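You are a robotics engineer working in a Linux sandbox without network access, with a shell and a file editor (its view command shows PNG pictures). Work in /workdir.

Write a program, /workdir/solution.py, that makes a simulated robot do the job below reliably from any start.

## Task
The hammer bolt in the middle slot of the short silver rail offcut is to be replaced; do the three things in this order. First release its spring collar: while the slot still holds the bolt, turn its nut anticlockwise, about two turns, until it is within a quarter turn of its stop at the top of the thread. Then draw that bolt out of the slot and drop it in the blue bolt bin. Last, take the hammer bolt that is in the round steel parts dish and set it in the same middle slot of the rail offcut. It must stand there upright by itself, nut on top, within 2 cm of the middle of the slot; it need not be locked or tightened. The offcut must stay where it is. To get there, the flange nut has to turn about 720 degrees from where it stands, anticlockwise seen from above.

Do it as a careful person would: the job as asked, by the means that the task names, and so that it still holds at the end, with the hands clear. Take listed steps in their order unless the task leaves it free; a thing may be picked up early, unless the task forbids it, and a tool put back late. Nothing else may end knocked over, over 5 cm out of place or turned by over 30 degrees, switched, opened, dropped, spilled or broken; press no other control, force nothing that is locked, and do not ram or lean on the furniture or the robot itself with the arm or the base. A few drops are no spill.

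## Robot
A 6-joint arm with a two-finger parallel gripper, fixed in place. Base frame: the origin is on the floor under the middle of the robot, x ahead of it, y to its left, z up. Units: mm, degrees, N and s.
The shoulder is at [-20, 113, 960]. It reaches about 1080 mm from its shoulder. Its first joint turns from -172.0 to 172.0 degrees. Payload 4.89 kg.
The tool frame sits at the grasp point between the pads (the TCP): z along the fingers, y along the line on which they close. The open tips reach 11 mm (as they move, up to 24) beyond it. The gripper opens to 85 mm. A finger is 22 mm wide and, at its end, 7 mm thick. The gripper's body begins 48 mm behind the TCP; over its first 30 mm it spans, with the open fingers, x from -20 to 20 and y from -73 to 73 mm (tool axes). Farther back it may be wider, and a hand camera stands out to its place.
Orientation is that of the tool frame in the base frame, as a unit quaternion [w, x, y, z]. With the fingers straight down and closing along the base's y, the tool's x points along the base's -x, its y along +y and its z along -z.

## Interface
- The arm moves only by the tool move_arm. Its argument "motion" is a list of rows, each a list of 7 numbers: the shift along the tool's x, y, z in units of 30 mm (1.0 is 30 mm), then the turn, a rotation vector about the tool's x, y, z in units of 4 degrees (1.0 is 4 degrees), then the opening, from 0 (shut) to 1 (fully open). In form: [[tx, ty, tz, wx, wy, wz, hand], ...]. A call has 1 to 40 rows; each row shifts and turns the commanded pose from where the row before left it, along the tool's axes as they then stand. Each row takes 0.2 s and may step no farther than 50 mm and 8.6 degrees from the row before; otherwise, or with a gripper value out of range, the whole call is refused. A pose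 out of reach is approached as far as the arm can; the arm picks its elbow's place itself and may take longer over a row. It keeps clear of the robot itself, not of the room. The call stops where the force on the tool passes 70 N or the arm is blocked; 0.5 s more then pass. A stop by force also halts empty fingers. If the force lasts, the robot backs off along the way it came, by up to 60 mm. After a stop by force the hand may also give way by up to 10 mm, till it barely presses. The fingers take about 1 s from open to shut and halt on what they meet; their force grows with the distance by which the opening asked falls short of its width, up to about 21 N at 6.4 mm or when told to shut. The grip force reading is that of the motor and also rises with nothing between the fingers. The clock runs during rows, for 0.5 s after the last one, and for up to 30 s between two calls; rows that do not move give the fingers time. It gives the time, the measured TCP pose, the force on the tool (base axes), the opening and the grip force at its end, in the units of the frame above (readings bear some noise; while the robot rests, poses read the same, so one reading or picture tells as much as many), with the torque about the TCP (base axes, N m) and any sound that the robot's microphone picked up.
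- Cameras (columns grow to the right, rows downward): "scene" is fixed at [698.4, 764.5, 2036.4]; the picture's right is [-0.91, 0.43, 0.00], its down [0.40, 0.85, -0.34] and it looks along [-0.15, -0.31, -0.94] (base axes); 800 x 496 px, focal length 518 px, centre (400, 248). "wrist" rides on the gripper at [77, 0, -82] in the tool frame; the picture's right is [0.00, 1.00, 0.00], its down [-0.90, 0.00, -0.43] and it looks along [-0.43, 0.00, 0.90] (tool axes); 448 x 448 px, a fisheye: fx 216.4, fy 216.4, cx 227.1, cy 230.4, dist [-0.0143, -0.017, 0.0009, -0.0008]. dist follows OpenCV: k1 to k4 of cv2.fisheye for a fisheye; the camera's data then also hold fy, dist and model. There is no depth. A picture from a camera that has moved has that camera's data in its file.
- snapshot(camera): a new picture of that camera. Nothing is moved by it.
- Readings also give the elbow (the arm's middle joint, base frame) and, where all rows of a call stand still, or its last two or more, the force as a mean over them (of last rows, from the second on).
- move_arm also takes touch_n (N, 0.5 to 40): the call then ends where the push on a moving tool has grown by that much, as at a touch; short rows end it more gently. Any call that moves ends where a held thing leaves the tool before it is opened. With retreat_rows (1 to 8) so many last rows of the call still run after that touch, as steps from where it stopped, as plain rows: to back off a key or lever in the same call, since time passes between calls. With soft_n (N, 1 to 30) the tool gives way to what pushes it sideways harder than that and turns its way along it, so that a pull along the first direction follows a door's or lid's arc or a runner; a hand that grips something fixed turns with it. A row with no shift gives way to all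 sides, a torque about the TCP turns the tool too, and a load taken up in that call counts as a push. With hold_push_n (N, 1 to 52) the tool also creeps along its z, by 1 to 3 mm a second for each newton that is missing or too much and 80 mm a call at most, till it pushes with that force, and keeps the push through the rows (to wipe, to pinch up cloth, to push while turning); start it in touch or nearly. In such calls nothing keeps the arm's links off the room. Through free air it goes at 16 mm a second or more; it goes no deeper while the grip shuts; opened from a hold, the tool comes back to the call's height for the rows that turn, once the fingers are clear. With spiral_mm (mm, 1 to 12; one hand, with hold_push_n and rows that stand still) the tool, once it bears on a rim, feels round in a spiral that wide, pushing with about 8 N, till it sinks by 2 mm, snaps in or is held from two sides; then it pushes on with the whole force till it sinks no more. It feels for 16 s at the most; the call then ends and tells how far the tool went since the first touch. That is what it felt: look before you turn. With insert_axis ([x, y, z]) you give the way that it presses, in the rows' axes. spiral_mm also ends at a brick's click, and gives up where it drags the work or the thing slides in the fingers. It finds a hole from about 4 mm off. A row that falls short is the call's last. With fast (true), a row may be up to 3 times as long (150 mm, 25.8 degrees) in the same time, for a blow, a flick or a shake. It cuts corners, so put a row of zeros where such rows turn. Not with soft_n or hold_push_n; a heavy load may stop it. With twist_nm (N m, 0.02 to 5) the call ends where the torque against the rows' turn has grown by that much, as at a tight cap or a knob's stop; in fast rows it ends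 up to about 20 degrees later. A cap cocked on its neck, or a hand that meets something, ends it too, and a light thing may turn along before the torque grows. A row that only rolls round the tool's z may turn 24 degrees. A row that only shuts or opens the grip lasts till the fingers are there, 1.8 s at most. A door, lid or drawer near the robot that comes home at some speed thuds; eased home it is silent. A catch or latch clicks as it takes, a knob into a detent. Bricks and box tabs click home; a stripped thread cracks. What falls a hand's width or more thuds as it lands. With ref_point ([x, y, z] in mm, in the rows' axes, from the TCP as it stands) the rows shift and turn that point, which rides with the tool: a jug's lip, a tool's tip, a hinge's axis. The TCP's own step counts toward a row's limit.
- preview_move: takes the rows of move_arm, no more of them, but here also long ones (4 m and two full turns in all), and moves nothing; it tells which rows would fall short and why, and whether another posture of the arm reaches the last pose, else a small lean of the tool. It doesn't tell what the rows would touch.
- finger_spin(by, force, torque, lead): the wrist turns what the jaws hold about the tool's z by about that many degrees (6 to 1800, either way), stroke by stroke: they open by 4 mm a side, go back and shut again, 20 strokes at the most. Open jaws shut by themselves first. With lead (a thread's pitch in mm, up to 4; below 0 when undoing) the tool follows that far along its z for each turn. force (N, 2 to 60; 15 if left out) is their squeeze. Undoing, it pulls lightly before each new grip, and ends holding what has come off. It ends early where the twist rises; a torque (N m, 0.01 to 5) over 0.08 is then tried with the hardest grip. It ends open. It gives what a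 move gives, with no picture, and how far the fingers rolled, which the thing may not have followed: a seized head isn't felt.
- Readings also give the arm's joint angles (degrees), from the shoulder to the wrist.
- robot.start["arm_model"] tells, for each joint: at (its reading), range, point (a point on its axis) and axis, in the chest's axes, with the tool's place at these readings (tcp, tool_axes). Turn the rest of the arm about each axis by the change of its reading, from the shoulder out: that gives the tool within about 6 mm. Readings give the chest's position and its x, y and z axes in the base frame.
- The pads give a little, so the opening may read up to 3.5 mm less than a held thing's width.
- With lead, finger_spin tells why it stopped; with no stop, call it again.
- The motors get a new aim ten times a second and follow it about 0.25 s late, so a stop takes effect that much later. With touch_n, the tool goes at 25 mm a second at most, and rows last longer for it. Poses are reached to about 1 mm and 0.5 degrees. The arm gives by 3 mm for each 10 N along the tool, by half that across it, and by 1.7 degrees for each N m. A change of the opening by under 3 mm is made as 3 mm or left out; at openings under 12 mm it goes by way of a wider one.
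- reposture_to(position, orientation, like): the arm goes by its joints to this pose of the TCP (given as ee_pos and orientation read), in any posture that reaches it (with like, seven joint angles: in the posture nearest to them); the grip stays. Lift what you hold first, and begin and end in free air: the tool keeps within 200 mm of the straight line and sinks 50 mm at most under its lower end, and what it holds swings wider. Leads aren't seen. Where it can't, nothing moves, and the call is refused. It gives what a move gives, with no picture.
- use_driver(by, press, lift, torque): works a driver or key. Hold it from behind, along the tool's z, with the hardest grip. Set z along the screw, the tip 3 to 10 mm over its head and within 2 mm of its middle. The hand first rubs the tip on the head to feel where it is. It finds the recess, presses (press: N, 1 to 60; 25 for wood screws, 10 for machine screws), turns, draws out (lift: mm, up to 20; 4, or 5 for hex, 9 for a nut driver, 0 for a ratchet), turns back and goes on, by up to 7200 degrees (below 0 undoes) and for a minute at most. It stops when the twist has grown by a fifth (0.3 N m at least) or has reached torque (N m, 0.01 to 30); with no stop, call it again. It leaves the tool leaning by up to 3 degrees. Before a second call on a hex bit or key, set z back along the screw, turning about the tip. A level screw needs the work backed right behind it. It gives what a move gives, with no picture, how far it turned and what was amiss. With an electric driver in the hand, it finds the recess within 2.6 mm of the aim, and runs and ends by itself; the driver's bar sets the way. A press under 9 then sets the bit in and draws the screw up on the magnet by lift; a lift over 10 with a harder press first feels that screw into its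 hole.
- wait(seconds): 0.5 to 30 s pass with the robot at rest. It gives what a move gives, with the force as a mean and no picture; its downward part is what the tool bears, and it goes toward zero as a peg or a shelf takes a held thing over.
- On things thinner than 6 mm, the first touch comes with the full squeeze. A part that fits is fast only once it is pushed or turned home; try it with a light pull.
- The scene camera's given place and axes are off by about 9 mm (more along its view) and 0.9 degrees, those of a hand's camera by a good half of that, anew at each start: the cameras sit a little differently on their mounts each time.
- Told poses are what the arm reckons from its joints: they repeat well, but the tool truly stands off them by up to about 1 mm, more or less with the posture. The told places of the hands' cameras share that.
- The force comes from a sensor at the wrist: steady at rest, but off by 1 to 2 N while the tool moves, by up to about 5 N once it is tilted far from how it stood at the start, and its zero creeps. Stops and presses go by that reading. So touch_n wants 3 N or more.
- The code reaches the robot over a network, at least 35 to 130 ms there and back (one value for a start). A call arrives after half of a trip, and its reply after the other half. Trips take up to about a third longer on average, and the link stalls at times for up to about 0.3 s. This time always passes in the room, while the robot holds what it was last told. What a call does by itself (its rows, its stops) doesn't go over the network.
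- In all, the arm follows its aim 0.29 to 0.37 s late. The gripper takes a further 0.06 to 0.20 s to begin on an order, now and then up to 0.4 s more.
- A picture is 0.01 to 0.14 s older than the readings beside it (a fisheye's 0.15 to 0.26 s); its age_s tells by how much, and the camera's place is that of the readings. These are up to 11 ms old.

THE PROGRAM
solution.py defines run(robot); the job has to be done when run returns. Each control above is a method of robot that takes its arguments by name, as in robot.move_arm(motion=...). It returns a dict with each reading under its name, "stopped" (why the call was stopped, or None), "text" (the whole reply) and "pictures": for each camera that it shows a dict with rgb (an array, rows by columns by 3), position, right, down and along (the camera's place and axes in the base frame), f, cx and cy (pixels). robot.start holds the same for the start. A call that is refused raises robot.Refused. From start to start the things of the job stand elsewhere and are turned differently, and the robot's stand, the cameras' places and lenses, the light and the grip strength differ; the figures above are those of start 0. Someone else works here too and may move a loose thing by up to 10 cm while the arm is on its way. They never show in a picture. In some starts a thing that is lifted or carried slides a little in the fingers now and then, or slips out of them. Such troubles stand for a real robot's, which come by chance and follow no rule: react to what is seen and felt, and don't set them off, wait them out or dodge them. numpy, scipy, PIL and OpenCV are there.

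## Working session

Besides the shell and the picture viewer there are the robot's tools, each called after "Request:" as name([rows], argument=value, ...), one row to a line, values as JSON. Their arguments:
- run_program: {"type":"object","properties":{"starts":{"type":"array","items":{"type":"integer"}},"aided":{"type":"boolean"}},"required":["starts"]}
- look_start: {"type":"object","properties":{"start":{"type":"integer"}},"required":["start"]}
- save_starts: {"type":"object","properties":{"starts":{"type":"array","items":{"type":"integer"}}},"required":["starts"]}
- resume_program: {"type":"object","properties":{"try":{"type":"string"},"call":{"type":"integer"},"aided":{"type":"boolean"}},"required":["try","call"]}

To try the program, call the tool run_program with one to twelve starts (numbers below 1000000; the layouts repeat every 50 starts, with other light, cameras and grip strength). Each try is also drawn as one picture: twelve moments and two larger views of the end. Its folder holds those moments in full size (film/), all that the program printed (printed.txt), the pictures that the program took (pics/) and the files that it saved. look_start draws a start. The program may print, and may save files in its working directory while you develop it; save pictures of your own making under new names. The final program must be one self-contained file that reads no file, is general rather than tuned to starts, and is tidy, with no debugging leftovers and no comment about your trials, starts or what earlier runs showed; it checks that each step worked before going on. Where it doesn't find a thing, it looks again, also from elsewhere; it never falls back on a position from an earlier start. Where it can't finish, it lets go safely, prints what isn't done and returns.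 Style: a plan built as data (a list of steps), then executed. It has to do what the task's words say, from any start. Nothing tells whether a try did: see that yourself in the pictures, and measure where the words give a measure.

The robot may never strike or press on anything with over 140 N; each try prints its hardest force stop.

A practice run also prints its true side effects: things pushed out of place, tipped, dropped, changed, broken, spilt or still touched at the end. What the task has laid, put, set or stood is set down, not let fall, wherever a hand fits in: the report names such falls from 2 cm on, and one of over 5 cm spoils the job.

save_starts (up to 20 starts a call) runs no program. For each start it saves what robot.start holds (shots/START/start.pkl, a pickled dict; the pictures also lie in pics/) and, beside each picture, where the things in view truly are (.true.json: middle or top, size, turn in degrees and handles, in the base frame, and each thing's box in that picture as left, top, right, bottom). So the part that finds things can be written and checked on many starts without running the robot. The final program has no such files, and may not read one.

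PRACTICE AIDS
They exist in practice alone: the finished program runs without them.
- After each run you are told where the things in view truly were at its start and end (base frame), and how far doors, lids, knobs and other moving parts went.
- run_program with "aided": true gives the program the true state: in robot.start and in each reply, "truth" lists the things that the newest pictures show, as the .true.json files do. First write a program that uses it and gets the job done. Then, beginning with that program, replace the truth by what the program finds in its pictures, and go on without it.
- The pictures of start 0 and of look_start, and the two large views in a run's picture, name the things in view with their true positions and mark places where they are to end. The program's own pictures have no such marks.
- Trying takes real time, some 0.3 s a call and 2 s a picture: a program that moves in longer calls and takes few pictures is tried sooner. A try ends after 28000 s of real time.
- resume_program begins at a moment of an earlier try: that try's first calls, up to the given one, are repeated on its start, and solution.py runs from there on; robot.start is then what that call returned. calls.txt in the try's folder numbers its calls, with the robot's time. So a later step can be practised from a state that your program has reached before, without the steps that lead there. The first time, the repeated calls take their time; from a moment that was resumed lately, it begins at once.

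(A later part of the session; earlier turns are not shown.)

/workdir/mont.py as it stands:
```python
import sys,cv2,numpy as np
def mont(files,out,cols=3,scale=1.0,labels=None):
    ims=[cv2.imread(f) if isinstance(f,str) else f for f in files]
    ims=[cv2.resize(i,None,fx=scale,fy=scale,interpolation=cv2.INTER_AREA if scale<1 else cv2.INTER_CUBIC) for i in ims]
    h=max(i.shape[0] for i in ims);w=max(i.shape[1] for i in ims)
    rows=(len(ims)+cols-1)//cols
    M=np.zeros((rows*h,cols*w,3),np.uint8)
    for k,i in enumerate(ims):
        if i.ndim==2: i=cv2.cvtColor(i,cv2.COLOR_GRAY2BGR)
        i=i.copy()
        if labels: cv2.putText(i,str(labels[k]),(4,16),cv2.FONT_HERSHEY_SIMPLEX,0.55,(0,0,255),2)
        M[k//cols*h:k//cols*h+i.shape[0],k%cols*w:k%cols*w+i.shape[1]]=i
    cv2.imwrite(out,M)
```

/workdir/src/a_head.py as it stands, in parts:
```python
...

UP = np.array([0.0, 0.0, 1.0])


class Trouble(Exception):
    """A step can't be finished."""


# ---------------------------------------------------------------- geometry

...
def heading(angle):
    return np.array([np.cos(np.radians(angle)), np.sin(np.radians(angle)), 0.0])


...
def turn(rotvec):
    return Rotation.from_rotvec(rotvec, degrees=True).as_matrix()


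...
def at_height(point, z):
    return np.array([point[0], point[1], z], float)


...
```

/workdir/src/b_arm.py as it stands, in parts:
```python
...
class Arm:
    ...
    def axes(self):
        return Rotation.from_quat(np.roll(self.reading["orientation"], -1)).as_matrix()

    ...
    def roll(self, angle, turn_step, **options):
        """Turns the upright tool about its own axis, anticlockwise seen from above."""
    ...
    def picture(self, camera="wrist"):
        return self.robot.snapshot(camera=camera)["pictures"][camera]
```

```bash
cd /workdir && cat aided1.py; cat shots/0/pics/000_scene.true.json | head -c 3500
```

```text
def span(p,R):
    w=np.array(p)-242*R[:,2]-[60,0,960]
    r=np.hypot(*w[:2]);j1=np.arctan2(w[1],w[0])-np.arcsin(134/r)
    e=np.array([np.cos(j1),np.sin(j1),0]);n=np.array([-e[1],e[0],0])
    a=np.cross(R[:,2],n);a/=np.linalg.norm(a)
    if a@e<0:a=-a
    q=w-100*a
    return np.hypot(q@e,q[2]),np.degrees(j1)
def wrap(a,m=360): return (a+m/2)%m-m/2
def az_of(p): return span([p[0],p[1],1000],down(0))[1]
def reachable(p,R):
    az=az_of(p); n=np.array([-np.sin(np.radians(az)),np.cos(np.radians(az)),0])
    for l in range(0,60,2):
        Q=Rot.from_rotvec(-n*np.radians(l)).as_matrix()@R
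        if span(p,Q)[0]<805: return Q
    return Q
def nutgrip(c,az,lean):
    R=down(az,-lean)
    return np.array(c)+[0,0,-2.3+9*np.tan(np.radians(lean))]-24*R[:,2],R
class W:
    def __init__(s,a): s.a=a; s.T={}; s.upd(a.r.start['truth'],'start')
    def upd(s,T,tag):
        for t in T:
            n=t['name']
            if n=='hammer bolt' or n=='flange nut' or n=='sprung washer': continue
            if n in s.T and (np.linalg.norm(np.subtract(s.T[n]['centre'],t['centre']))>2 or abs(wrap(s.T[n]['yaw']-t['yaw']))>2): print('MOVED',tag,s.a.last['t'],n,s.T[n]['centre'],s.T[n]['yaw'],t['centre'],t['yaw'])
            s.T[n]=t
        s.bolts=[t for t in T if t['name']=='hammer bolt']
    def look(s,tag,cam='wrist'):
        s.upd(s.a.snap(cam,tag)['truth'],tag)
    def bolt(s,p): return min(s.bolts,key=lambda t:np.linalg.norm(np.subtract(t['centre'],p))) if s.bolts else None
    def held(s,tag):
        s.look(tag);b=s.bolt(s.a.p)
        if b is None: print(tag,'no bolt seen',s.a.last['gripper_width']);return None
        print(tag,'t',s.a.last['t'],'in hand',(s.a.R.T@(np.array(b['centre'])-s.a.p)).round(1),'yaw',b['yaw'],'tilt',b['tilt'],'w',s.a.last['gripper_width'],s.a.last['stopped'])
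        return b
def run(robot):
    a=Arm(robot)
    try: job(a)
    except Exception as e:
        import traceback; print(traceback.format_exc())
    a.dump()
def travel(a,p,R,**k):
    z=max(1090,a.cp[2]) 
    if a.cp[2]<1085:
        q=[a.cp[0],a.cp[1],1090];a.go(q,reachable(q,a.cR),step=25)
        if a.last['stopped']: a.show('STOP up')
    a.go(p,R,**k)
    if a.last['stopped']: a.show('STOP travel');print(a.last['text'][-300:])
def job(a):
    w=W(a)
    c=np.array(w.T['rail offcut']['centre']);c[2]=0;az=az_of(c)
    p=c+[0,0,1130];travel(a,p,reachable(p,down(az)));w.look('rail_high')
    c=np.array(w.T['rail offcut']['centre']);c[2]=0;az=az_of(c);psi=w.T['rail offcut']['yaw']
    psi=az+wrap(psi-az,180)
    for d in (-120,0,120):
        p=c+[0,0,1035];R=reachable(p,down(az+d));a.go(p,reachable(p,down(az+d/2)));a.go(p,R);w.look('rail_cal')
    c=np.array(w.T['rail offcut']['centre']);c[2]=0
    mid=az+wrap(psi-az,60)
    for lean in range(0,40,2):
        half=120 if lean==0 else 30
        if all(span(*nutgrip(c+[0,0,1010 if lean else 985],mid+d,lean))[0]<808 for d in (-half,0,half)): break
    if lean==0: half=60
    print('lean',lean)
    p,R=nutgrip(c+[0,0,975],mid-half,lean);a.go(p+[0,0,35],R,hand=0.45);w.look('nut_pre');a.go(p,R,step=10)
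    tot=0
    while tot<800:
        h=c+[0,0,975+tot/360*1.75]
        a.grip(0.0);wd=a.last['gripper_width']
        if lean==0: a.roll(2*half,15,twist_nm=0.12)
        else:
            for d in (-half/2,0,half/2,half):
                a.go(*nutgrip(h,mid+d,lean),turn=5,twist_nm=0.12)
                if a.last['stopped']:break
        st=a.last['stopped']
        if st: a.show(f'stop at {tot}')
        a.grip(0.42)
        if st: break
        tot+=2*half
        if lean==0: a.roll(-2*half,24);a.go(a.cp+[0,0,1.75*2*half/360])
        else:
            a.go(*nutgrip(h,mid,lean));a.go(*nutgrip(c+[0,0,975+tot/360*1.75],mid-half,lean))
    h=c+[0,0,978.5]
    a.go(*nutgrip(h,mid if lean else psi,lean));a.grip(0.0);w.held('old gripped')
    a.go(a.cp+[0,0,25],step=4,touch_n=10);w.held('old out')
    q=c+[0,0,1090];a.go(q,reachable(q,a.cR),step=25);w.held('old up')
    b=np.array(w.T['bolt bin']['centre']);b[2]=1090;travel(a,b,reachable(b,down(az_of(b))));w.held('old over bin')
    b=np.array(w.T['bolt bin']['centre']);b[2]=1010;a.go(b,reachable(b,down(az_of(b))));w.held('old in bin')
    a.grip(0.45);w.look('bin_after');b[2]=1090;a.go(b,reachable(b,down(az_of(b))));w.look('bin_after2');w.look('scene2','scene')
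    d=[t for t in w.bolts if abs(t['centre'][2]-890)<3 and t['tilt']<3]
    d=np.array(d[0]['centre']) if d else np.array(w.T['steel parts dish']['centre']) if 'steel parts dish' in w.T else None
    if d is None:
        p=np.array([450,200,1200]);travel(a,p,down(az_of(p)));w.look('search');d=np.array([t for t in w.bolts if abs(t['centre'][2]-890)<3][0]['centre'])
    d[2]=0;p=d+[0,0,1080];daz=az_of(d);travel(a,p,down(daz));w.look('dish_high')
    b=w.bolt(d+[0,0,890]);d=np.array(b['centre']);d[2]=0;print('spare',b['centre'],b['yaw'])
    for dd in (-120,-40,40,120):
        a.go(d+[0,0,950],down(daz+dd));w.look('dish_cal')
    a.go(d+[0,0,990],down(daz))
    a.go(d+[0,0,945],down(daz,-25));w.look('dish_lean')
    b=w.bolt(d+[0,0,890]);d=np.array(b['centre']);d[2]=0
    rel=wrap(mid-psi,180) if lean else 0
    g=daz+wrap(b['yaw']+rel-daz,180)
    p,R=nutgrip(d+[0,0,904],g,lean);a.go(p+[0,0,35],R);a.go(p,R,step=10);w.look('spare_pre');a.grip(0.0);w.held('new gripped')
    a.go(p+[0,0,40],step=10);w.held('new lifted')
    a.go(p+[0,0,150],step=25);w.held('new up')
    c=np.array(w.T['rail offcut']['centre']);c[2]=0
    p,R=nutgrip(c+[0,0,978.5],psi+rel,lean)
    travel(a,p+[0,0,70],reachable(p+[0,0,70],R));w.held('new over')
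    c=np.array(w.T['rail offcut']['centre']);c[2]=0;psi=psi+wrap(w.T['rail offcut']['yaw']-psi,180)
    p,R=nutgrip(c+[0,0,978.5],psi+rel,lean)
    a.go(p+[0,0,20],R,step=15);b=w.held('new pre')
    a.go(p+[0,0,-5],step=1.5,touch_n=4);print('depth',(a.p-p).round(1));w.held('new in')
    a.grip(0.45);a.go(a.cp+[0,0,40],step=15);w.look('end');w.look('end','scene')
{"time_s": 0.0, "things": [{"name": "flange nut", "centre": [376.0, 723.0, 975.0], "handles": [[376.0, 723.0, 977.0]], "moves": "turns", "axis": [0.0, 0.0, -1.0], "pivot": [376.0, 723.0, 969.0], "now": 720.0, "shut_open": [0.0, 3703.0], "box": [532, 340, 544, 352]}, {"name": "hammer bolt", "centre": [376.0, 723.0, 965.0], "size": [34.0, 12.0, 52.0], "yaw": 125.0, "tilt": 0, "foot_top_z": [939.0, 991.0], "box": [526, 342, 543, 348]}, {"name": "bolt bin", "centre": [878.0, 432.0, 912.0], "size": [150.0, 235.0, 125.0], "yaw": -64.0, "tilt": 0, "foot_top_z": [850.0, 975.0], "handles": [[775.0, 382.0, 915.0]], "box": [194, 262, 328, 394]}, {"name": "rail offcut", "centre": [376.0, 723.0, 900.0], "size": [300.0, 100.0, 100.0], "yaw": 125.0, "tilt": 0, "foot_top_z": [850.0, 950.0], "box": [457, 294, 611, 408]}]}
```

View /workdir/start0/pics/000_scene.png

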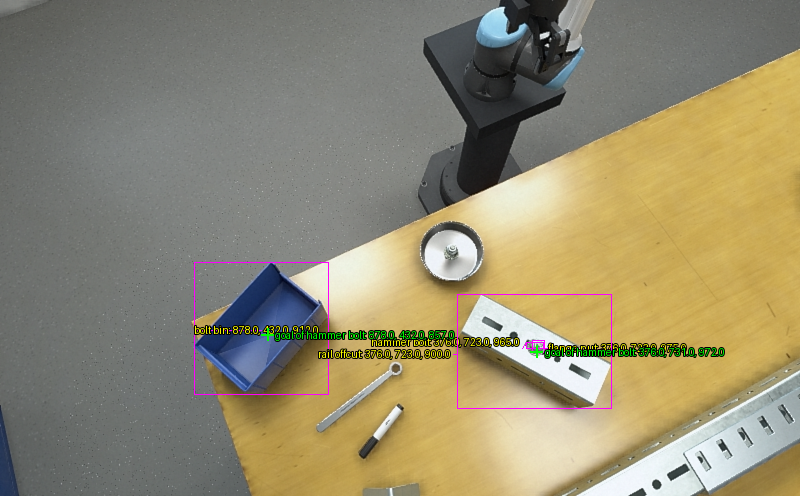

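```bash
cd /workdir && python -c "
from mont import mont
mont([f'shots/{i}/pics/000_scene.png' for i in range(1,13)],'v/m.png',3,0.75,list(range(1,13)))
"; nproc; free -g; python -c "import cv2,scipy,numpy;print(cv2.__version__,scipy.__version__,numpy.__version__)"; pip list 2>/dev/null | head -50
```

```text
2
               total        used        free      shared  buff/cache   available
Mem:               3           0           2           0           0           3
Swap:              0           0           0
4.12.0 1.16.1 2.3.5
```

View /workdir/v/m.png

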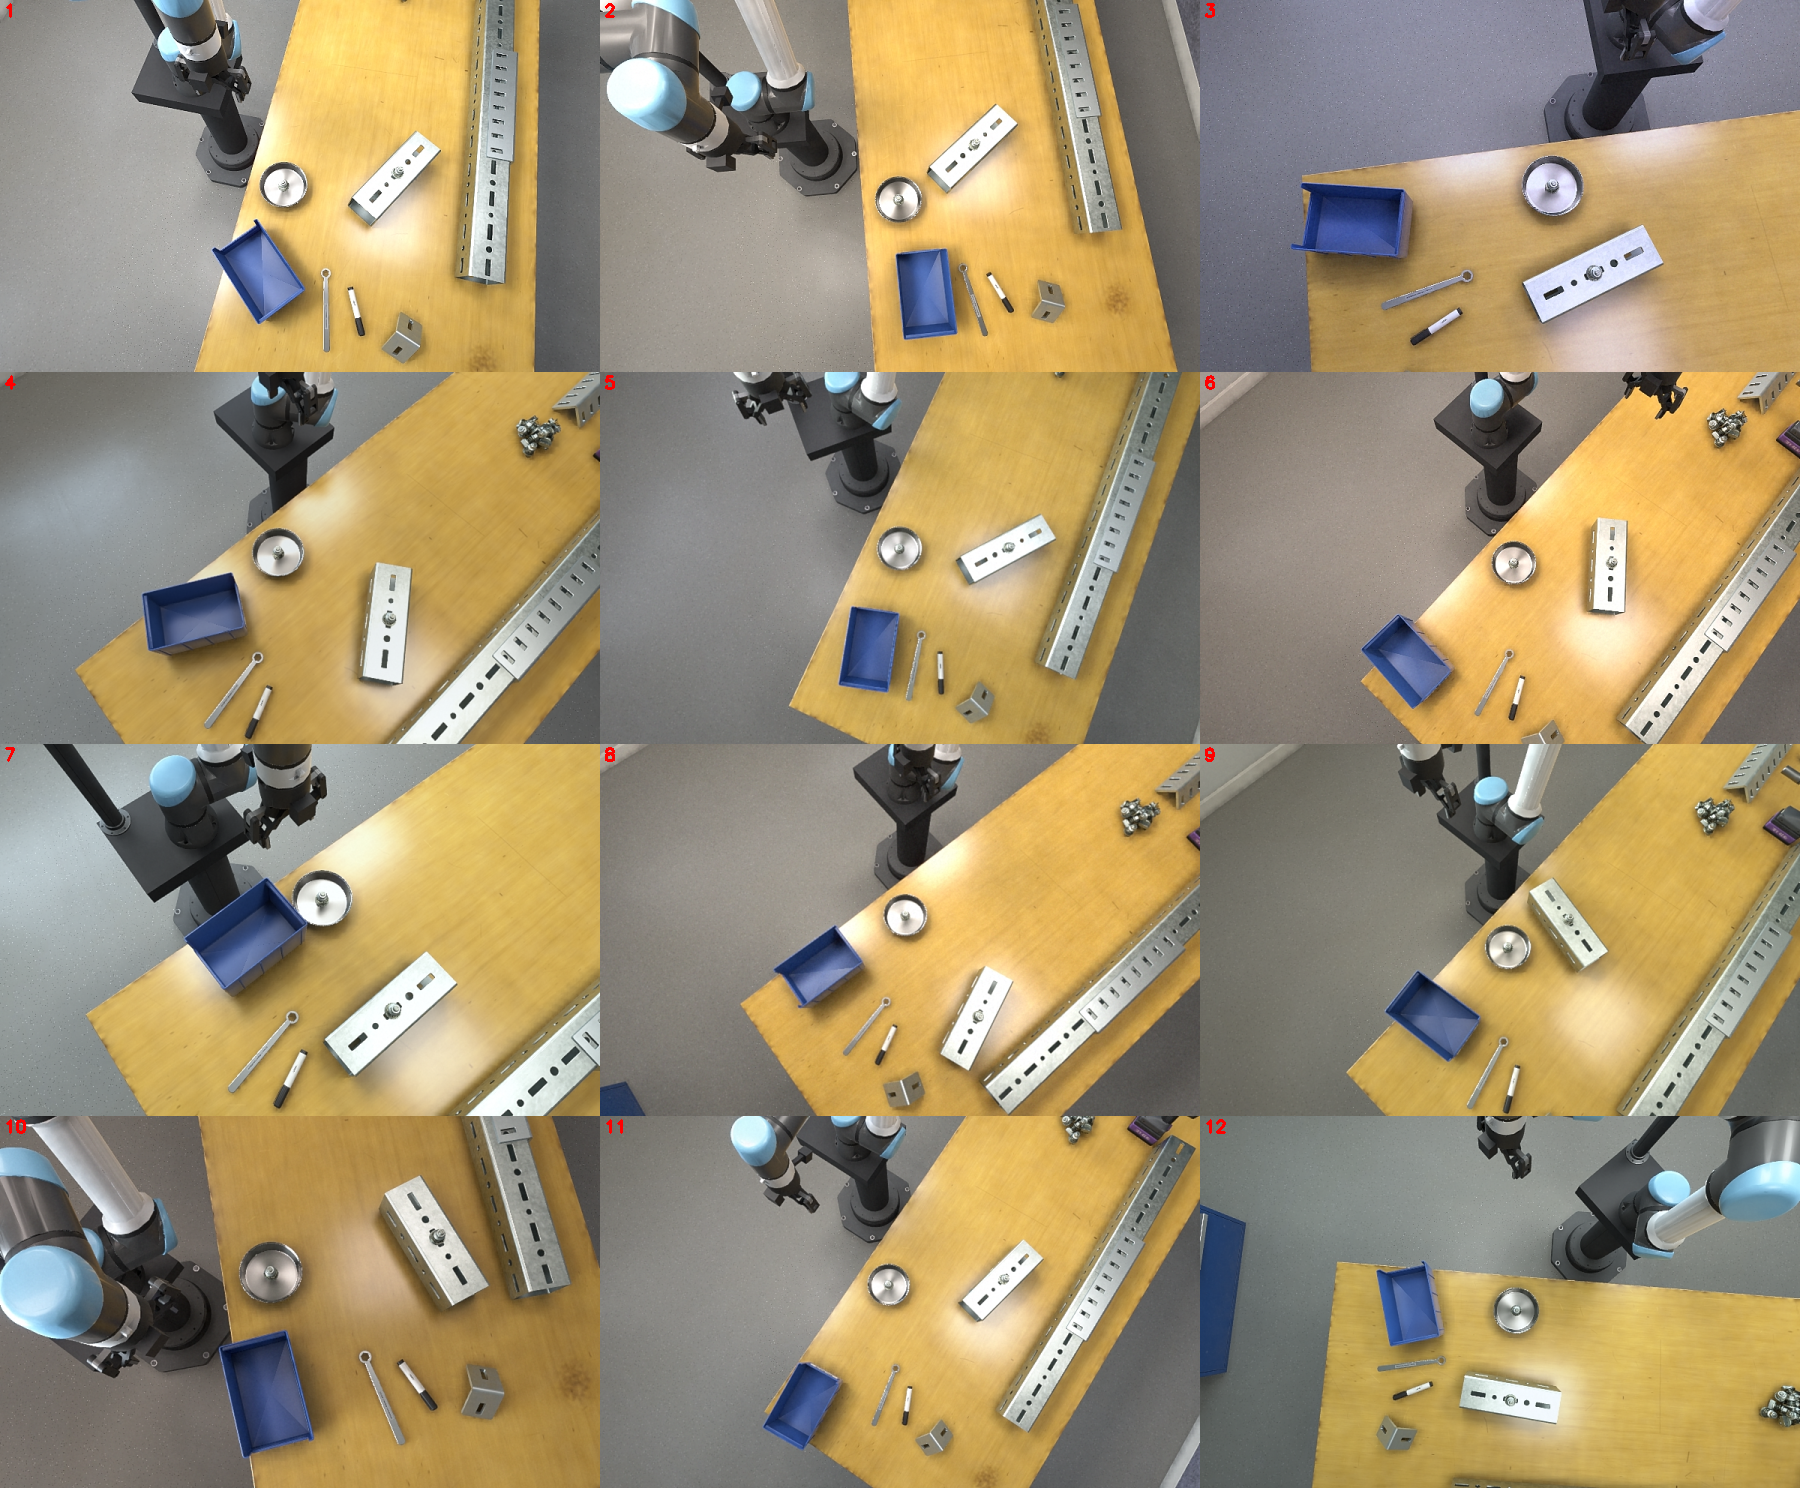

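```bash
cd /workdir && python -c "
import pickle,cv2
from mont import mont
L=pickle.load(open('runs/007_start3/log.pkl','rb'))
print([(i,l['tag']) for i,l in enumerate(L)])
ims=[(l['pic']['rgb'][...,::-1],l['tag']) for l in L if l['cam']=='wrist']
sel=[0,1,2,3,4,5,8,9,12,13,14,17,18,19,22,23,24,25]
sel=[s for s in sel if s<len(ims)][:16]
mont([ims[s][0] for s in sel],'v/m.png',4,1.0,[ims[s][1] for s in sel])
print({k:v for k,v in L[0]['pic'].items() if k!='rgb'})
"
```

```text
[(0, 'rail_high'), (1, 'rail_cal'), (2, 'rail_cal'), (3, 'rail_cal'), (4, 'nut_pre'), (5, 'old gripped'), (6, 'old out'), (7, 'old up'), (8, 'old over bin'), (9, 'old in bin'), (10, 'bin_after'), (11, 'bin_after2'), (12, 'scene2'), (13, 'dish_high'), (14, 'dish_cal'), (15, 'dish_cal'), (16, 'dish_cal'), (17, 'dish_cal'), (18, 'dish_lean'), (19, 'spare_pre'), (20, 'new gripped'), (21, 'new lifted'), (22, 'new up'), (23, 'new over'), (24, 'new pre'), (25, 'new in'), (26, 'end'), (27, 'end')]
{'position': array([ 278.2,  596.6, 1210.7]), 'right': array([-0.8448,  0.5351, -0.0034]), 'down': array([0.4817, 0.7632, 0.4307]), 'along': array([ 0.233 ,  0.3622, -0.9025]), 'f': 216.4, 'cx': 227.1, 'cy': 230.4, 'fy': 216.4, 'dist': array([-0.0143, -0.017 ,  0.0009, -0.0008]), 'model': 'fisheye', 'age_s': 0.24}
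```

View /workdir/v/m.png

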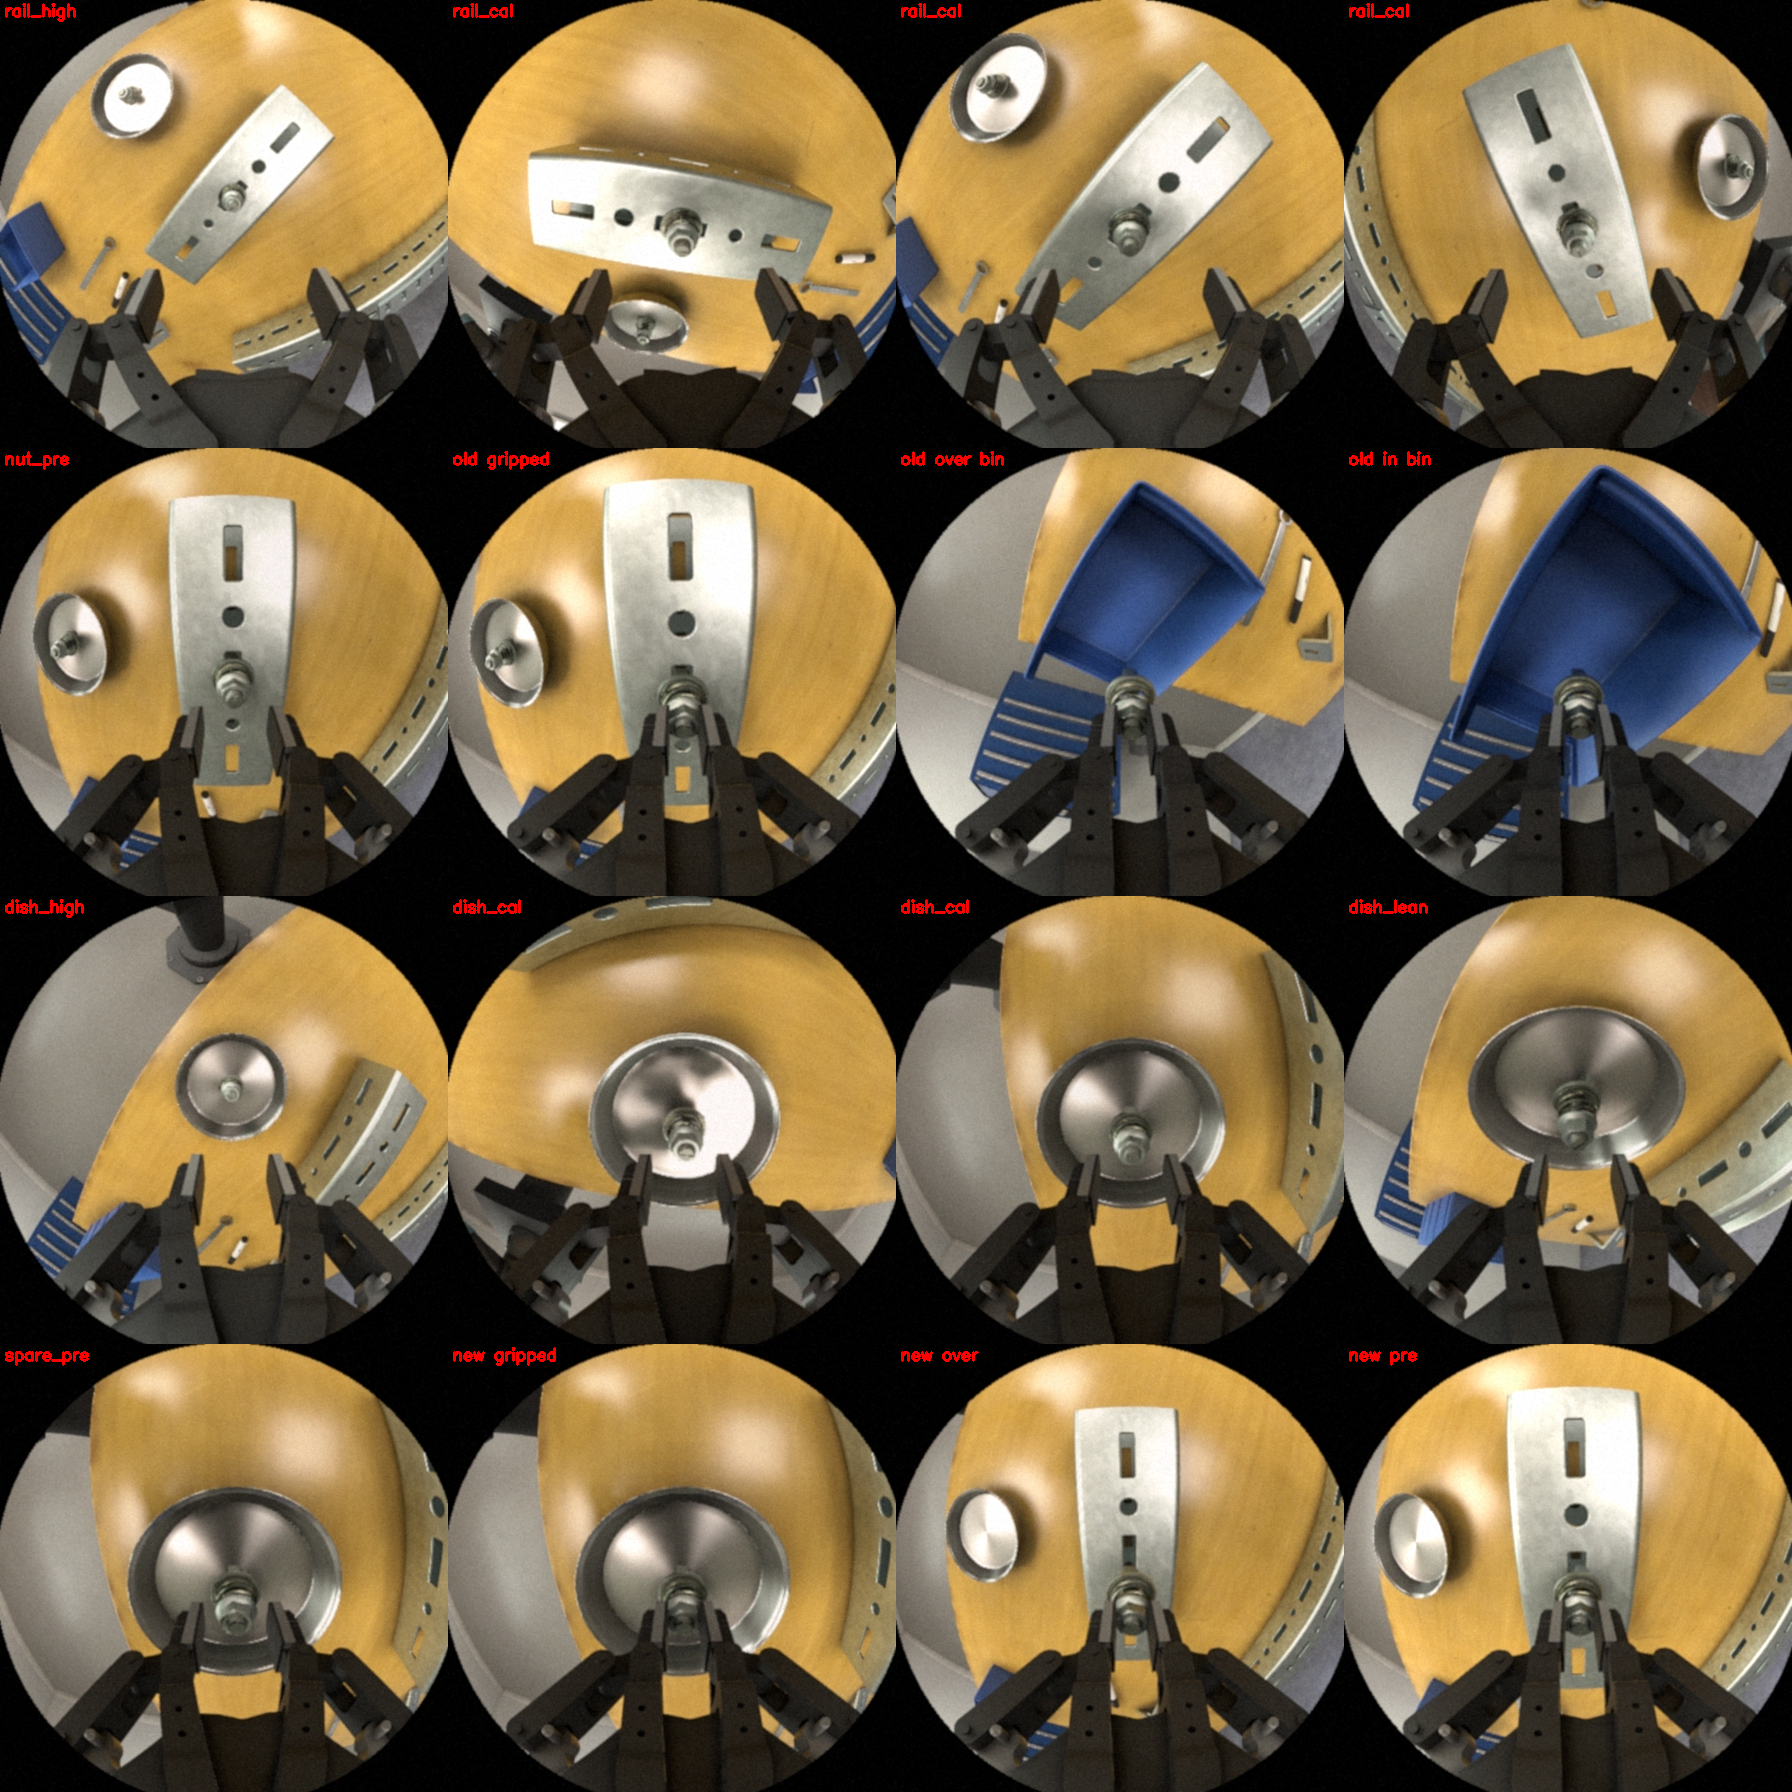

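```bash
cd /workdir && python -c "
import pickle,cv2,numpy as np
from mont import mont
ims=[];lab=[]
for s in (5,10,12,13,16):
    L=pickle.load(open(f'runs/011_start{s}/log.pkl','rb'))
    for t in ('new','up2','over1','over3','pre'):
        l=[x for x in L if x['tag']==t][0]
        ims.append(l['pic']['rgb'][185:305,185:285,::-1]);lab.append(f'{s} {t}')
mont(ims,'v/m.png',5,3.2,lab)
"
```

```text
(no output)
```

View /workdir/v/m.png

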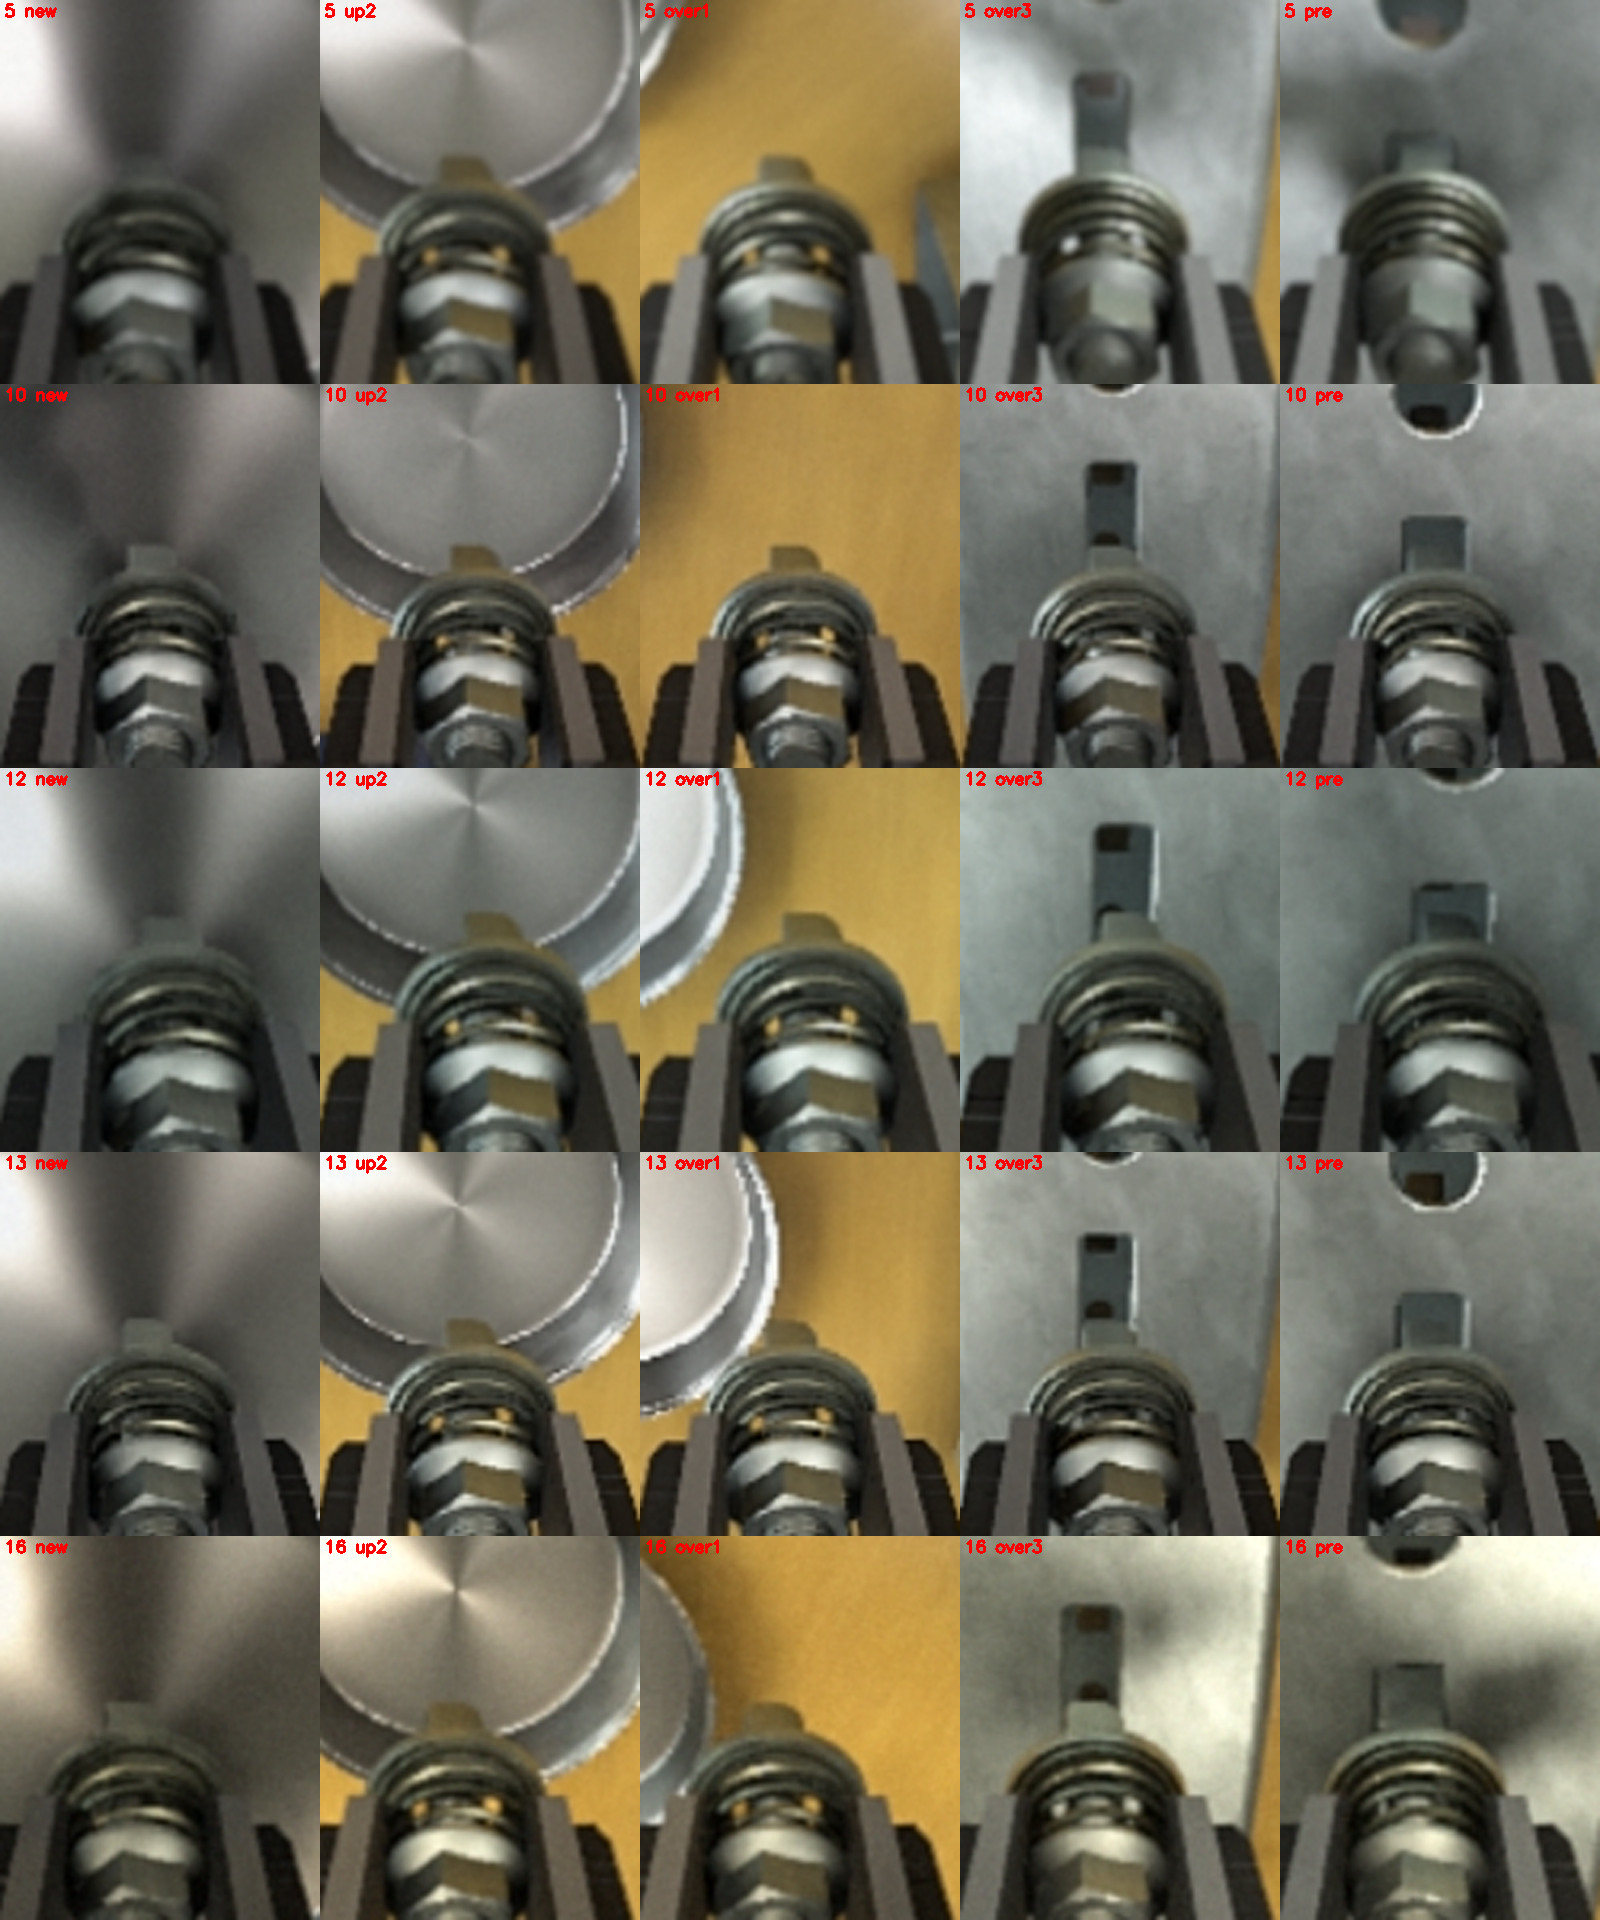

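```bash
cd /workdir && cat > src/c_view.py <<'EOF'


# ---------------------------------------------------------------- pictures

class Camera:
    """A picture with the lens that took it, and with the hand's pose if it is the wrist's."""

    def __init__(self, picture, hand=None):
        self.lens = picture
        self.told_place = np.array(picture["position"], float)
        self.told_axes = np.column_stack([picture[name] for name in ("right", "down", "along")])
        self.hand = hand
        self.rgb = cv2.GaussianBlur(picture["rgb"].astype(np.float32), (0, 0), 0.6)
        self.tones = np.log(self.rgb + 25.0)
        self.remount(np.zeros(6))

    def remount(self, mount):
        """Corrects the told pose by a shift and a turn in the camera's own axes."""
        self.place = self.told_place + self.told_axes @ mount[:3]
        self.axes = self.told_axes @ turn(mount[3:])
        return self

    def project(self, points):
        x, y, z = np.moveaxis((points - self.place) @ self.axes, -1, 0)
        radius = np.hypot(x, y) + 1e-9
        if self.lens.get("model") == "fisheye":
            angle = np.minimum(np.arctan2(radius, z), 1.4)
            scale = angle * np.polyval([*self.lens["dist"][::-1], 1.0], angle ** 2) / radius
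        else:
            scale = 1.0 / np.maximum(z, 1.0)
        return np.stack([self.lens["cx"] + self.lens["f"] * scale * x,
                         self.lens["cy"] + self.lens.get("fy", self.lens["f"]) * scale * y], -1)

    def shows(self, points):
        """Which points lie inside the picture and are not hidden by the hand."""
        pixels, size = self.project(points), np.array(self.rgb.shape[1::-1])
        shown = ((pixels > 2) & (pixels < size - 3)).all(-1)
        if self.hand is not None:
            place, axes, width = self.hand
            shown &= np.linalg.norm(pixels - size / 2, axis=-1) < size[1] / 2 - 10
            eye, rays = (self.place - place) @ axes, (points - self.place) @ axes
            for face in (FINGER_HALF_WIDTH, -FINGER_HALF_WIDTH):
                share = (face - eye[0]) / np.minimum(rays[..., 0], -1e-6)
                y, z = (eye[k] + share * rays[..., k] for k in (1, 2))
                blocked = (z < FINGERTIP + 3) & (abs(y) > width / 2 - 2) | (z < -35)
                shown &= ~(blocked & (share < 1))
        return shown

    def sample(self, image, pixels):
        pixels = pixels.astype(np.float32)
        return cv2.remap(image, pixels[..., 0], pixels[..., 1], cv2.INTER_LINEAR,
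                         borderMode=cv2.BORDER_REPLICATE)


class Outline:
    """Points along a thing's edges, in its own axes, each with a short step along its edge."""

    def __init__(self, *curves, spacing=3.0):
        points, steps, labels = [], [], []
        for label, curve in enumerate(curves):
            curve = np.asarray(curve, float)
            run = np.r_[0, np.cumsum(np.linalg.norm(np.diff(curve, axis=0), axis=1))]
            count = max(int(run[-1] / spacing), 3)
            marks = (np.arange(count) + 0.5) * run[-1] / count
            here, ahead = (np.column_stack([np.interp(marks + lead, run, c) for c in curve.T])
                           for lead in (-0.2, 0.2))
            points.append((here + ahead) / 2), steps.append(ahead - here), labels.append([label] * count)
        self.points, self.steps, self.labels = map(np.concatenate, (points, steps, labels))


def arc(centre, radius, first=0.0, last=360.0):
    return np.array(centre) + radius * np.array([heading(a) for a in np.linspace(first, last, 48)])


def rectangle(centre, length, width):
    corners = [(1, 1), (-1, 1), (-1, -1), (1, -1), (1, 1)]
    return np.array(centre) + np.array([(x * length / 2, y * width / 2, 0) for x, y in corners])


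def find_edges(camera, points, steps, reach):
    """Looks across each edge point for the nearest strong edge, up to reach pixels away.

    Returns the pixels found, the directions looked along and how distinct each edge is (0 to 1).
    """
    pixels = camera.project(points)
    along = camera.project(points + steps) - pixels
    along /= np.linalg.norm(along, axis=1, keepdims=True) + 1e-9
    across = along[:, ::-1] * [1, -1]
    offsets = np.arange(-reach - 1, reach + 1.1, 0.25)
    lines = pixels[:, None] + offsets[:, None] * across[:, None]
    profile = sum(camera.sample(camera.tones, lines + side * along[:, None]) for side in (-1, 0, 1)) / 3
    slope = np.linalg.norm(ndimage.gaussian_filter1d(profile, 2.0, axis=1, order=1), axis=2) * 4
    peaks = (slope[:, 1:-1] >= slope[:, :-2]) & (slope[:, 1:-1] > slope[:, 2:]) & (abs(offsets[1:-1]) <= reach)
    strength = np.where(peaks, slope[:, 1:-1] ** 2 / (slope[:, 1:-1] ** 2 + FAINT_EDGE ** 2), 0.0)
    best = np.argmax(strength * np.exp(-0.5 * (offsets[1:-1] / reach) ** 2), axis=1)
    rows = np.arange(len(points))
    before, peak, after = (slope[rows, best + k] for k in range(3))
    shift = offsets[best + 1] + 0.125 * (after - before) / np.maximum(2 * peak - before - after, 1e-6)
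    weight = strength[rows, best] * camera.shows(points)
    return pixels + np.where(weight > 0, shift, 0.0)[:, None] * across, across, weight


def fit_edges(arrange, guess, spread, reaches):
    """Adjusts a guess until the edges it predicts lie on the edges in the pictures.

    arrange(values) lists (camera, points, steps); spread is how far each value may be off.
    Returns the values and, for each picture, how well each point is borne out (0 to 1, nan if hidden).
    """
    guess = np.asarray(guess, float)
    values = guess

    def misses(values, found):
        return [((camera.project(points) - pixels) * across).sum(1)
                for (camera, points, _), (pixels, across, _) in zip(arrange(values), found)]

    for reach in reaches:
        found = [find_edges(*part, reach) for part in arrange(values)]
        distinct = np.concatenate([weight for _, _, weight in found])
        for _ in range(4):
            miss = np.concatenate(misses(values, found))
            slopes = np.column_stack([np.concatenate(misses(values + 0.01 * step, found)) - miss
                                      for step in np.diag(spread)]) / 0.01
            weight = distinct / (1 + (miss / (0.3 * reach)) ** 2) ** 2
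            normal = slopes.T @ (weight[:, None] * slopes) + np.eye(len(values))
            pull = slopes.T @ (weight * miss) + (values - guess) / spread
            values = values - np.linalg.solve(normal, pull) * spread
    support = [np.where(camera.shows(points), weight * np.exp(-0.5 * miss ** 2), np.nan)
               for (camera, points, _), (_, _, weight), miss in zip(arrange(values), found, misses(values, found))]
    return values, support
EOF
cat > lib.py <<'EOF'
import pickle,glob,json,time
for _f in sorted(glob.glob('/workdir/src/[a-y]_*.py')): exec(compile(open(_f).read(),_f,'exec'))
from mont import mont
def cam_of(l):
    s=l['state']
    if l['cam']=='scene': return Camera(l['pic'])
    return Camera(l['pic'],(np.array(s['ee_pos'],float),Rotation.from_quat(np.roll(s['orientation'],-1)).as_matrix(),s['gripper_width']))
def load(p):
    L=pickle.load(open(p if p.endswith('pkl') else p+'/log.pkl','rb'))
    for l in L:
        if 'reply' in l: l['truth']=l['reply'].get('truth')
    return L
def thing(l,name,near=None):
    T=[t for t in l['truth'] or [] if t['name']==name]
    if near is not None: T.sort(key=lambda t:np.linalg.norm(np.subtract(t['centre'],near)))
    return T[0] if T else None
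def ortho(c,centre,yaw,w,h,res):
    a=(np.arange(int(w/res))+.5)*res-w/2;b=(np.arange(int(h/res))+.5)*res-h/2
    P=np.asarray(centre,float)+a[None,:,None]*heading(yaw)-b[:,None,None]*heading(yaw+90)
    q=c.project(P).astype(np.float32)
    return cv2.remap(c.lens['rgb'],q[...,0],q[...,1],cv2.INTER_CUBIC)[...,::-1].copy()
def draw(c,pts,box=None,scale=3,col=(0,0,255),img=None,mask=True):
    im=c.lens['rgb'][...,::-1]
    x0,y0,x1,y1=box or (0,0,im.shape[1],im.shape[0])
    if img is None:
        M=np.float32([[scale,0,-x0*scale+(scale-1)/2],[0,scale,-y0*scale+(scale-1)/2]])
        img=cv2.warpAffine(im,M,(int((x1-x0)*scale),int((y1-y0)*scale)),flags=cv2.INTER_CUBIC)
    if pts is not None:
        pts=np.asarray(pts,float)
        for p in c.project(pts[c.shows(pts)] if mask else pts):
            q=(p-[x0,y0])*scale+(scale-1)/2
            cv2.circle(img,(int(round(q[0]*16)),int(round(q[1]*16))),14,col,-1,cv2.LINE_AA,4)
    return img
def box_at(c,p,r):
    q=c.project(np.asarray(p,float)).round().astype(int);return (q[0]-r,q[1]-r,q[0]+r,q[1]+r)
EOF
python - <<'EOF'
import re
s=open('/workdir/src/a_head.py').read()
s=s.replace('''UP = np.array([0.0, 0.0, 1.0])
''','''UP = np.array([0.0, 0.0, 1.0])

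# The hand, in the tool's axes.
FINGERTIP = 24.1
FINGER_HALF_WIDTH = 11.0

FAINT_EDGE = 0.05
''')
open('/workdir/src/a_head.py','w').write(s)
EOF
cat > t1.py <<'EOF'
from lib import *
ims=[]
for s in (3,6,10):
    L=load(f'runs/007_start{s}')
    for l in L:
        if l['tag'] in('rail_cal',) and len(ims)%2==0 or l['tag']=='new over' and len(ims)%2==1:
            t=thing(l,'rail offcut');c=cam_of(l)
            im=ortho(c,at_height(t['centre'],950),t['yaw'],330,130,0.25)
            for x in range(-150,151,50): cv2.line(im,(int((x+165)*4),0),(int((x+165)*4),30),(0,0,255),1)
            ims.append(im)
mont(ims[:4],'v/m.png',1,0.9)
EOF
python t1.py
```

```text
(no output)
```

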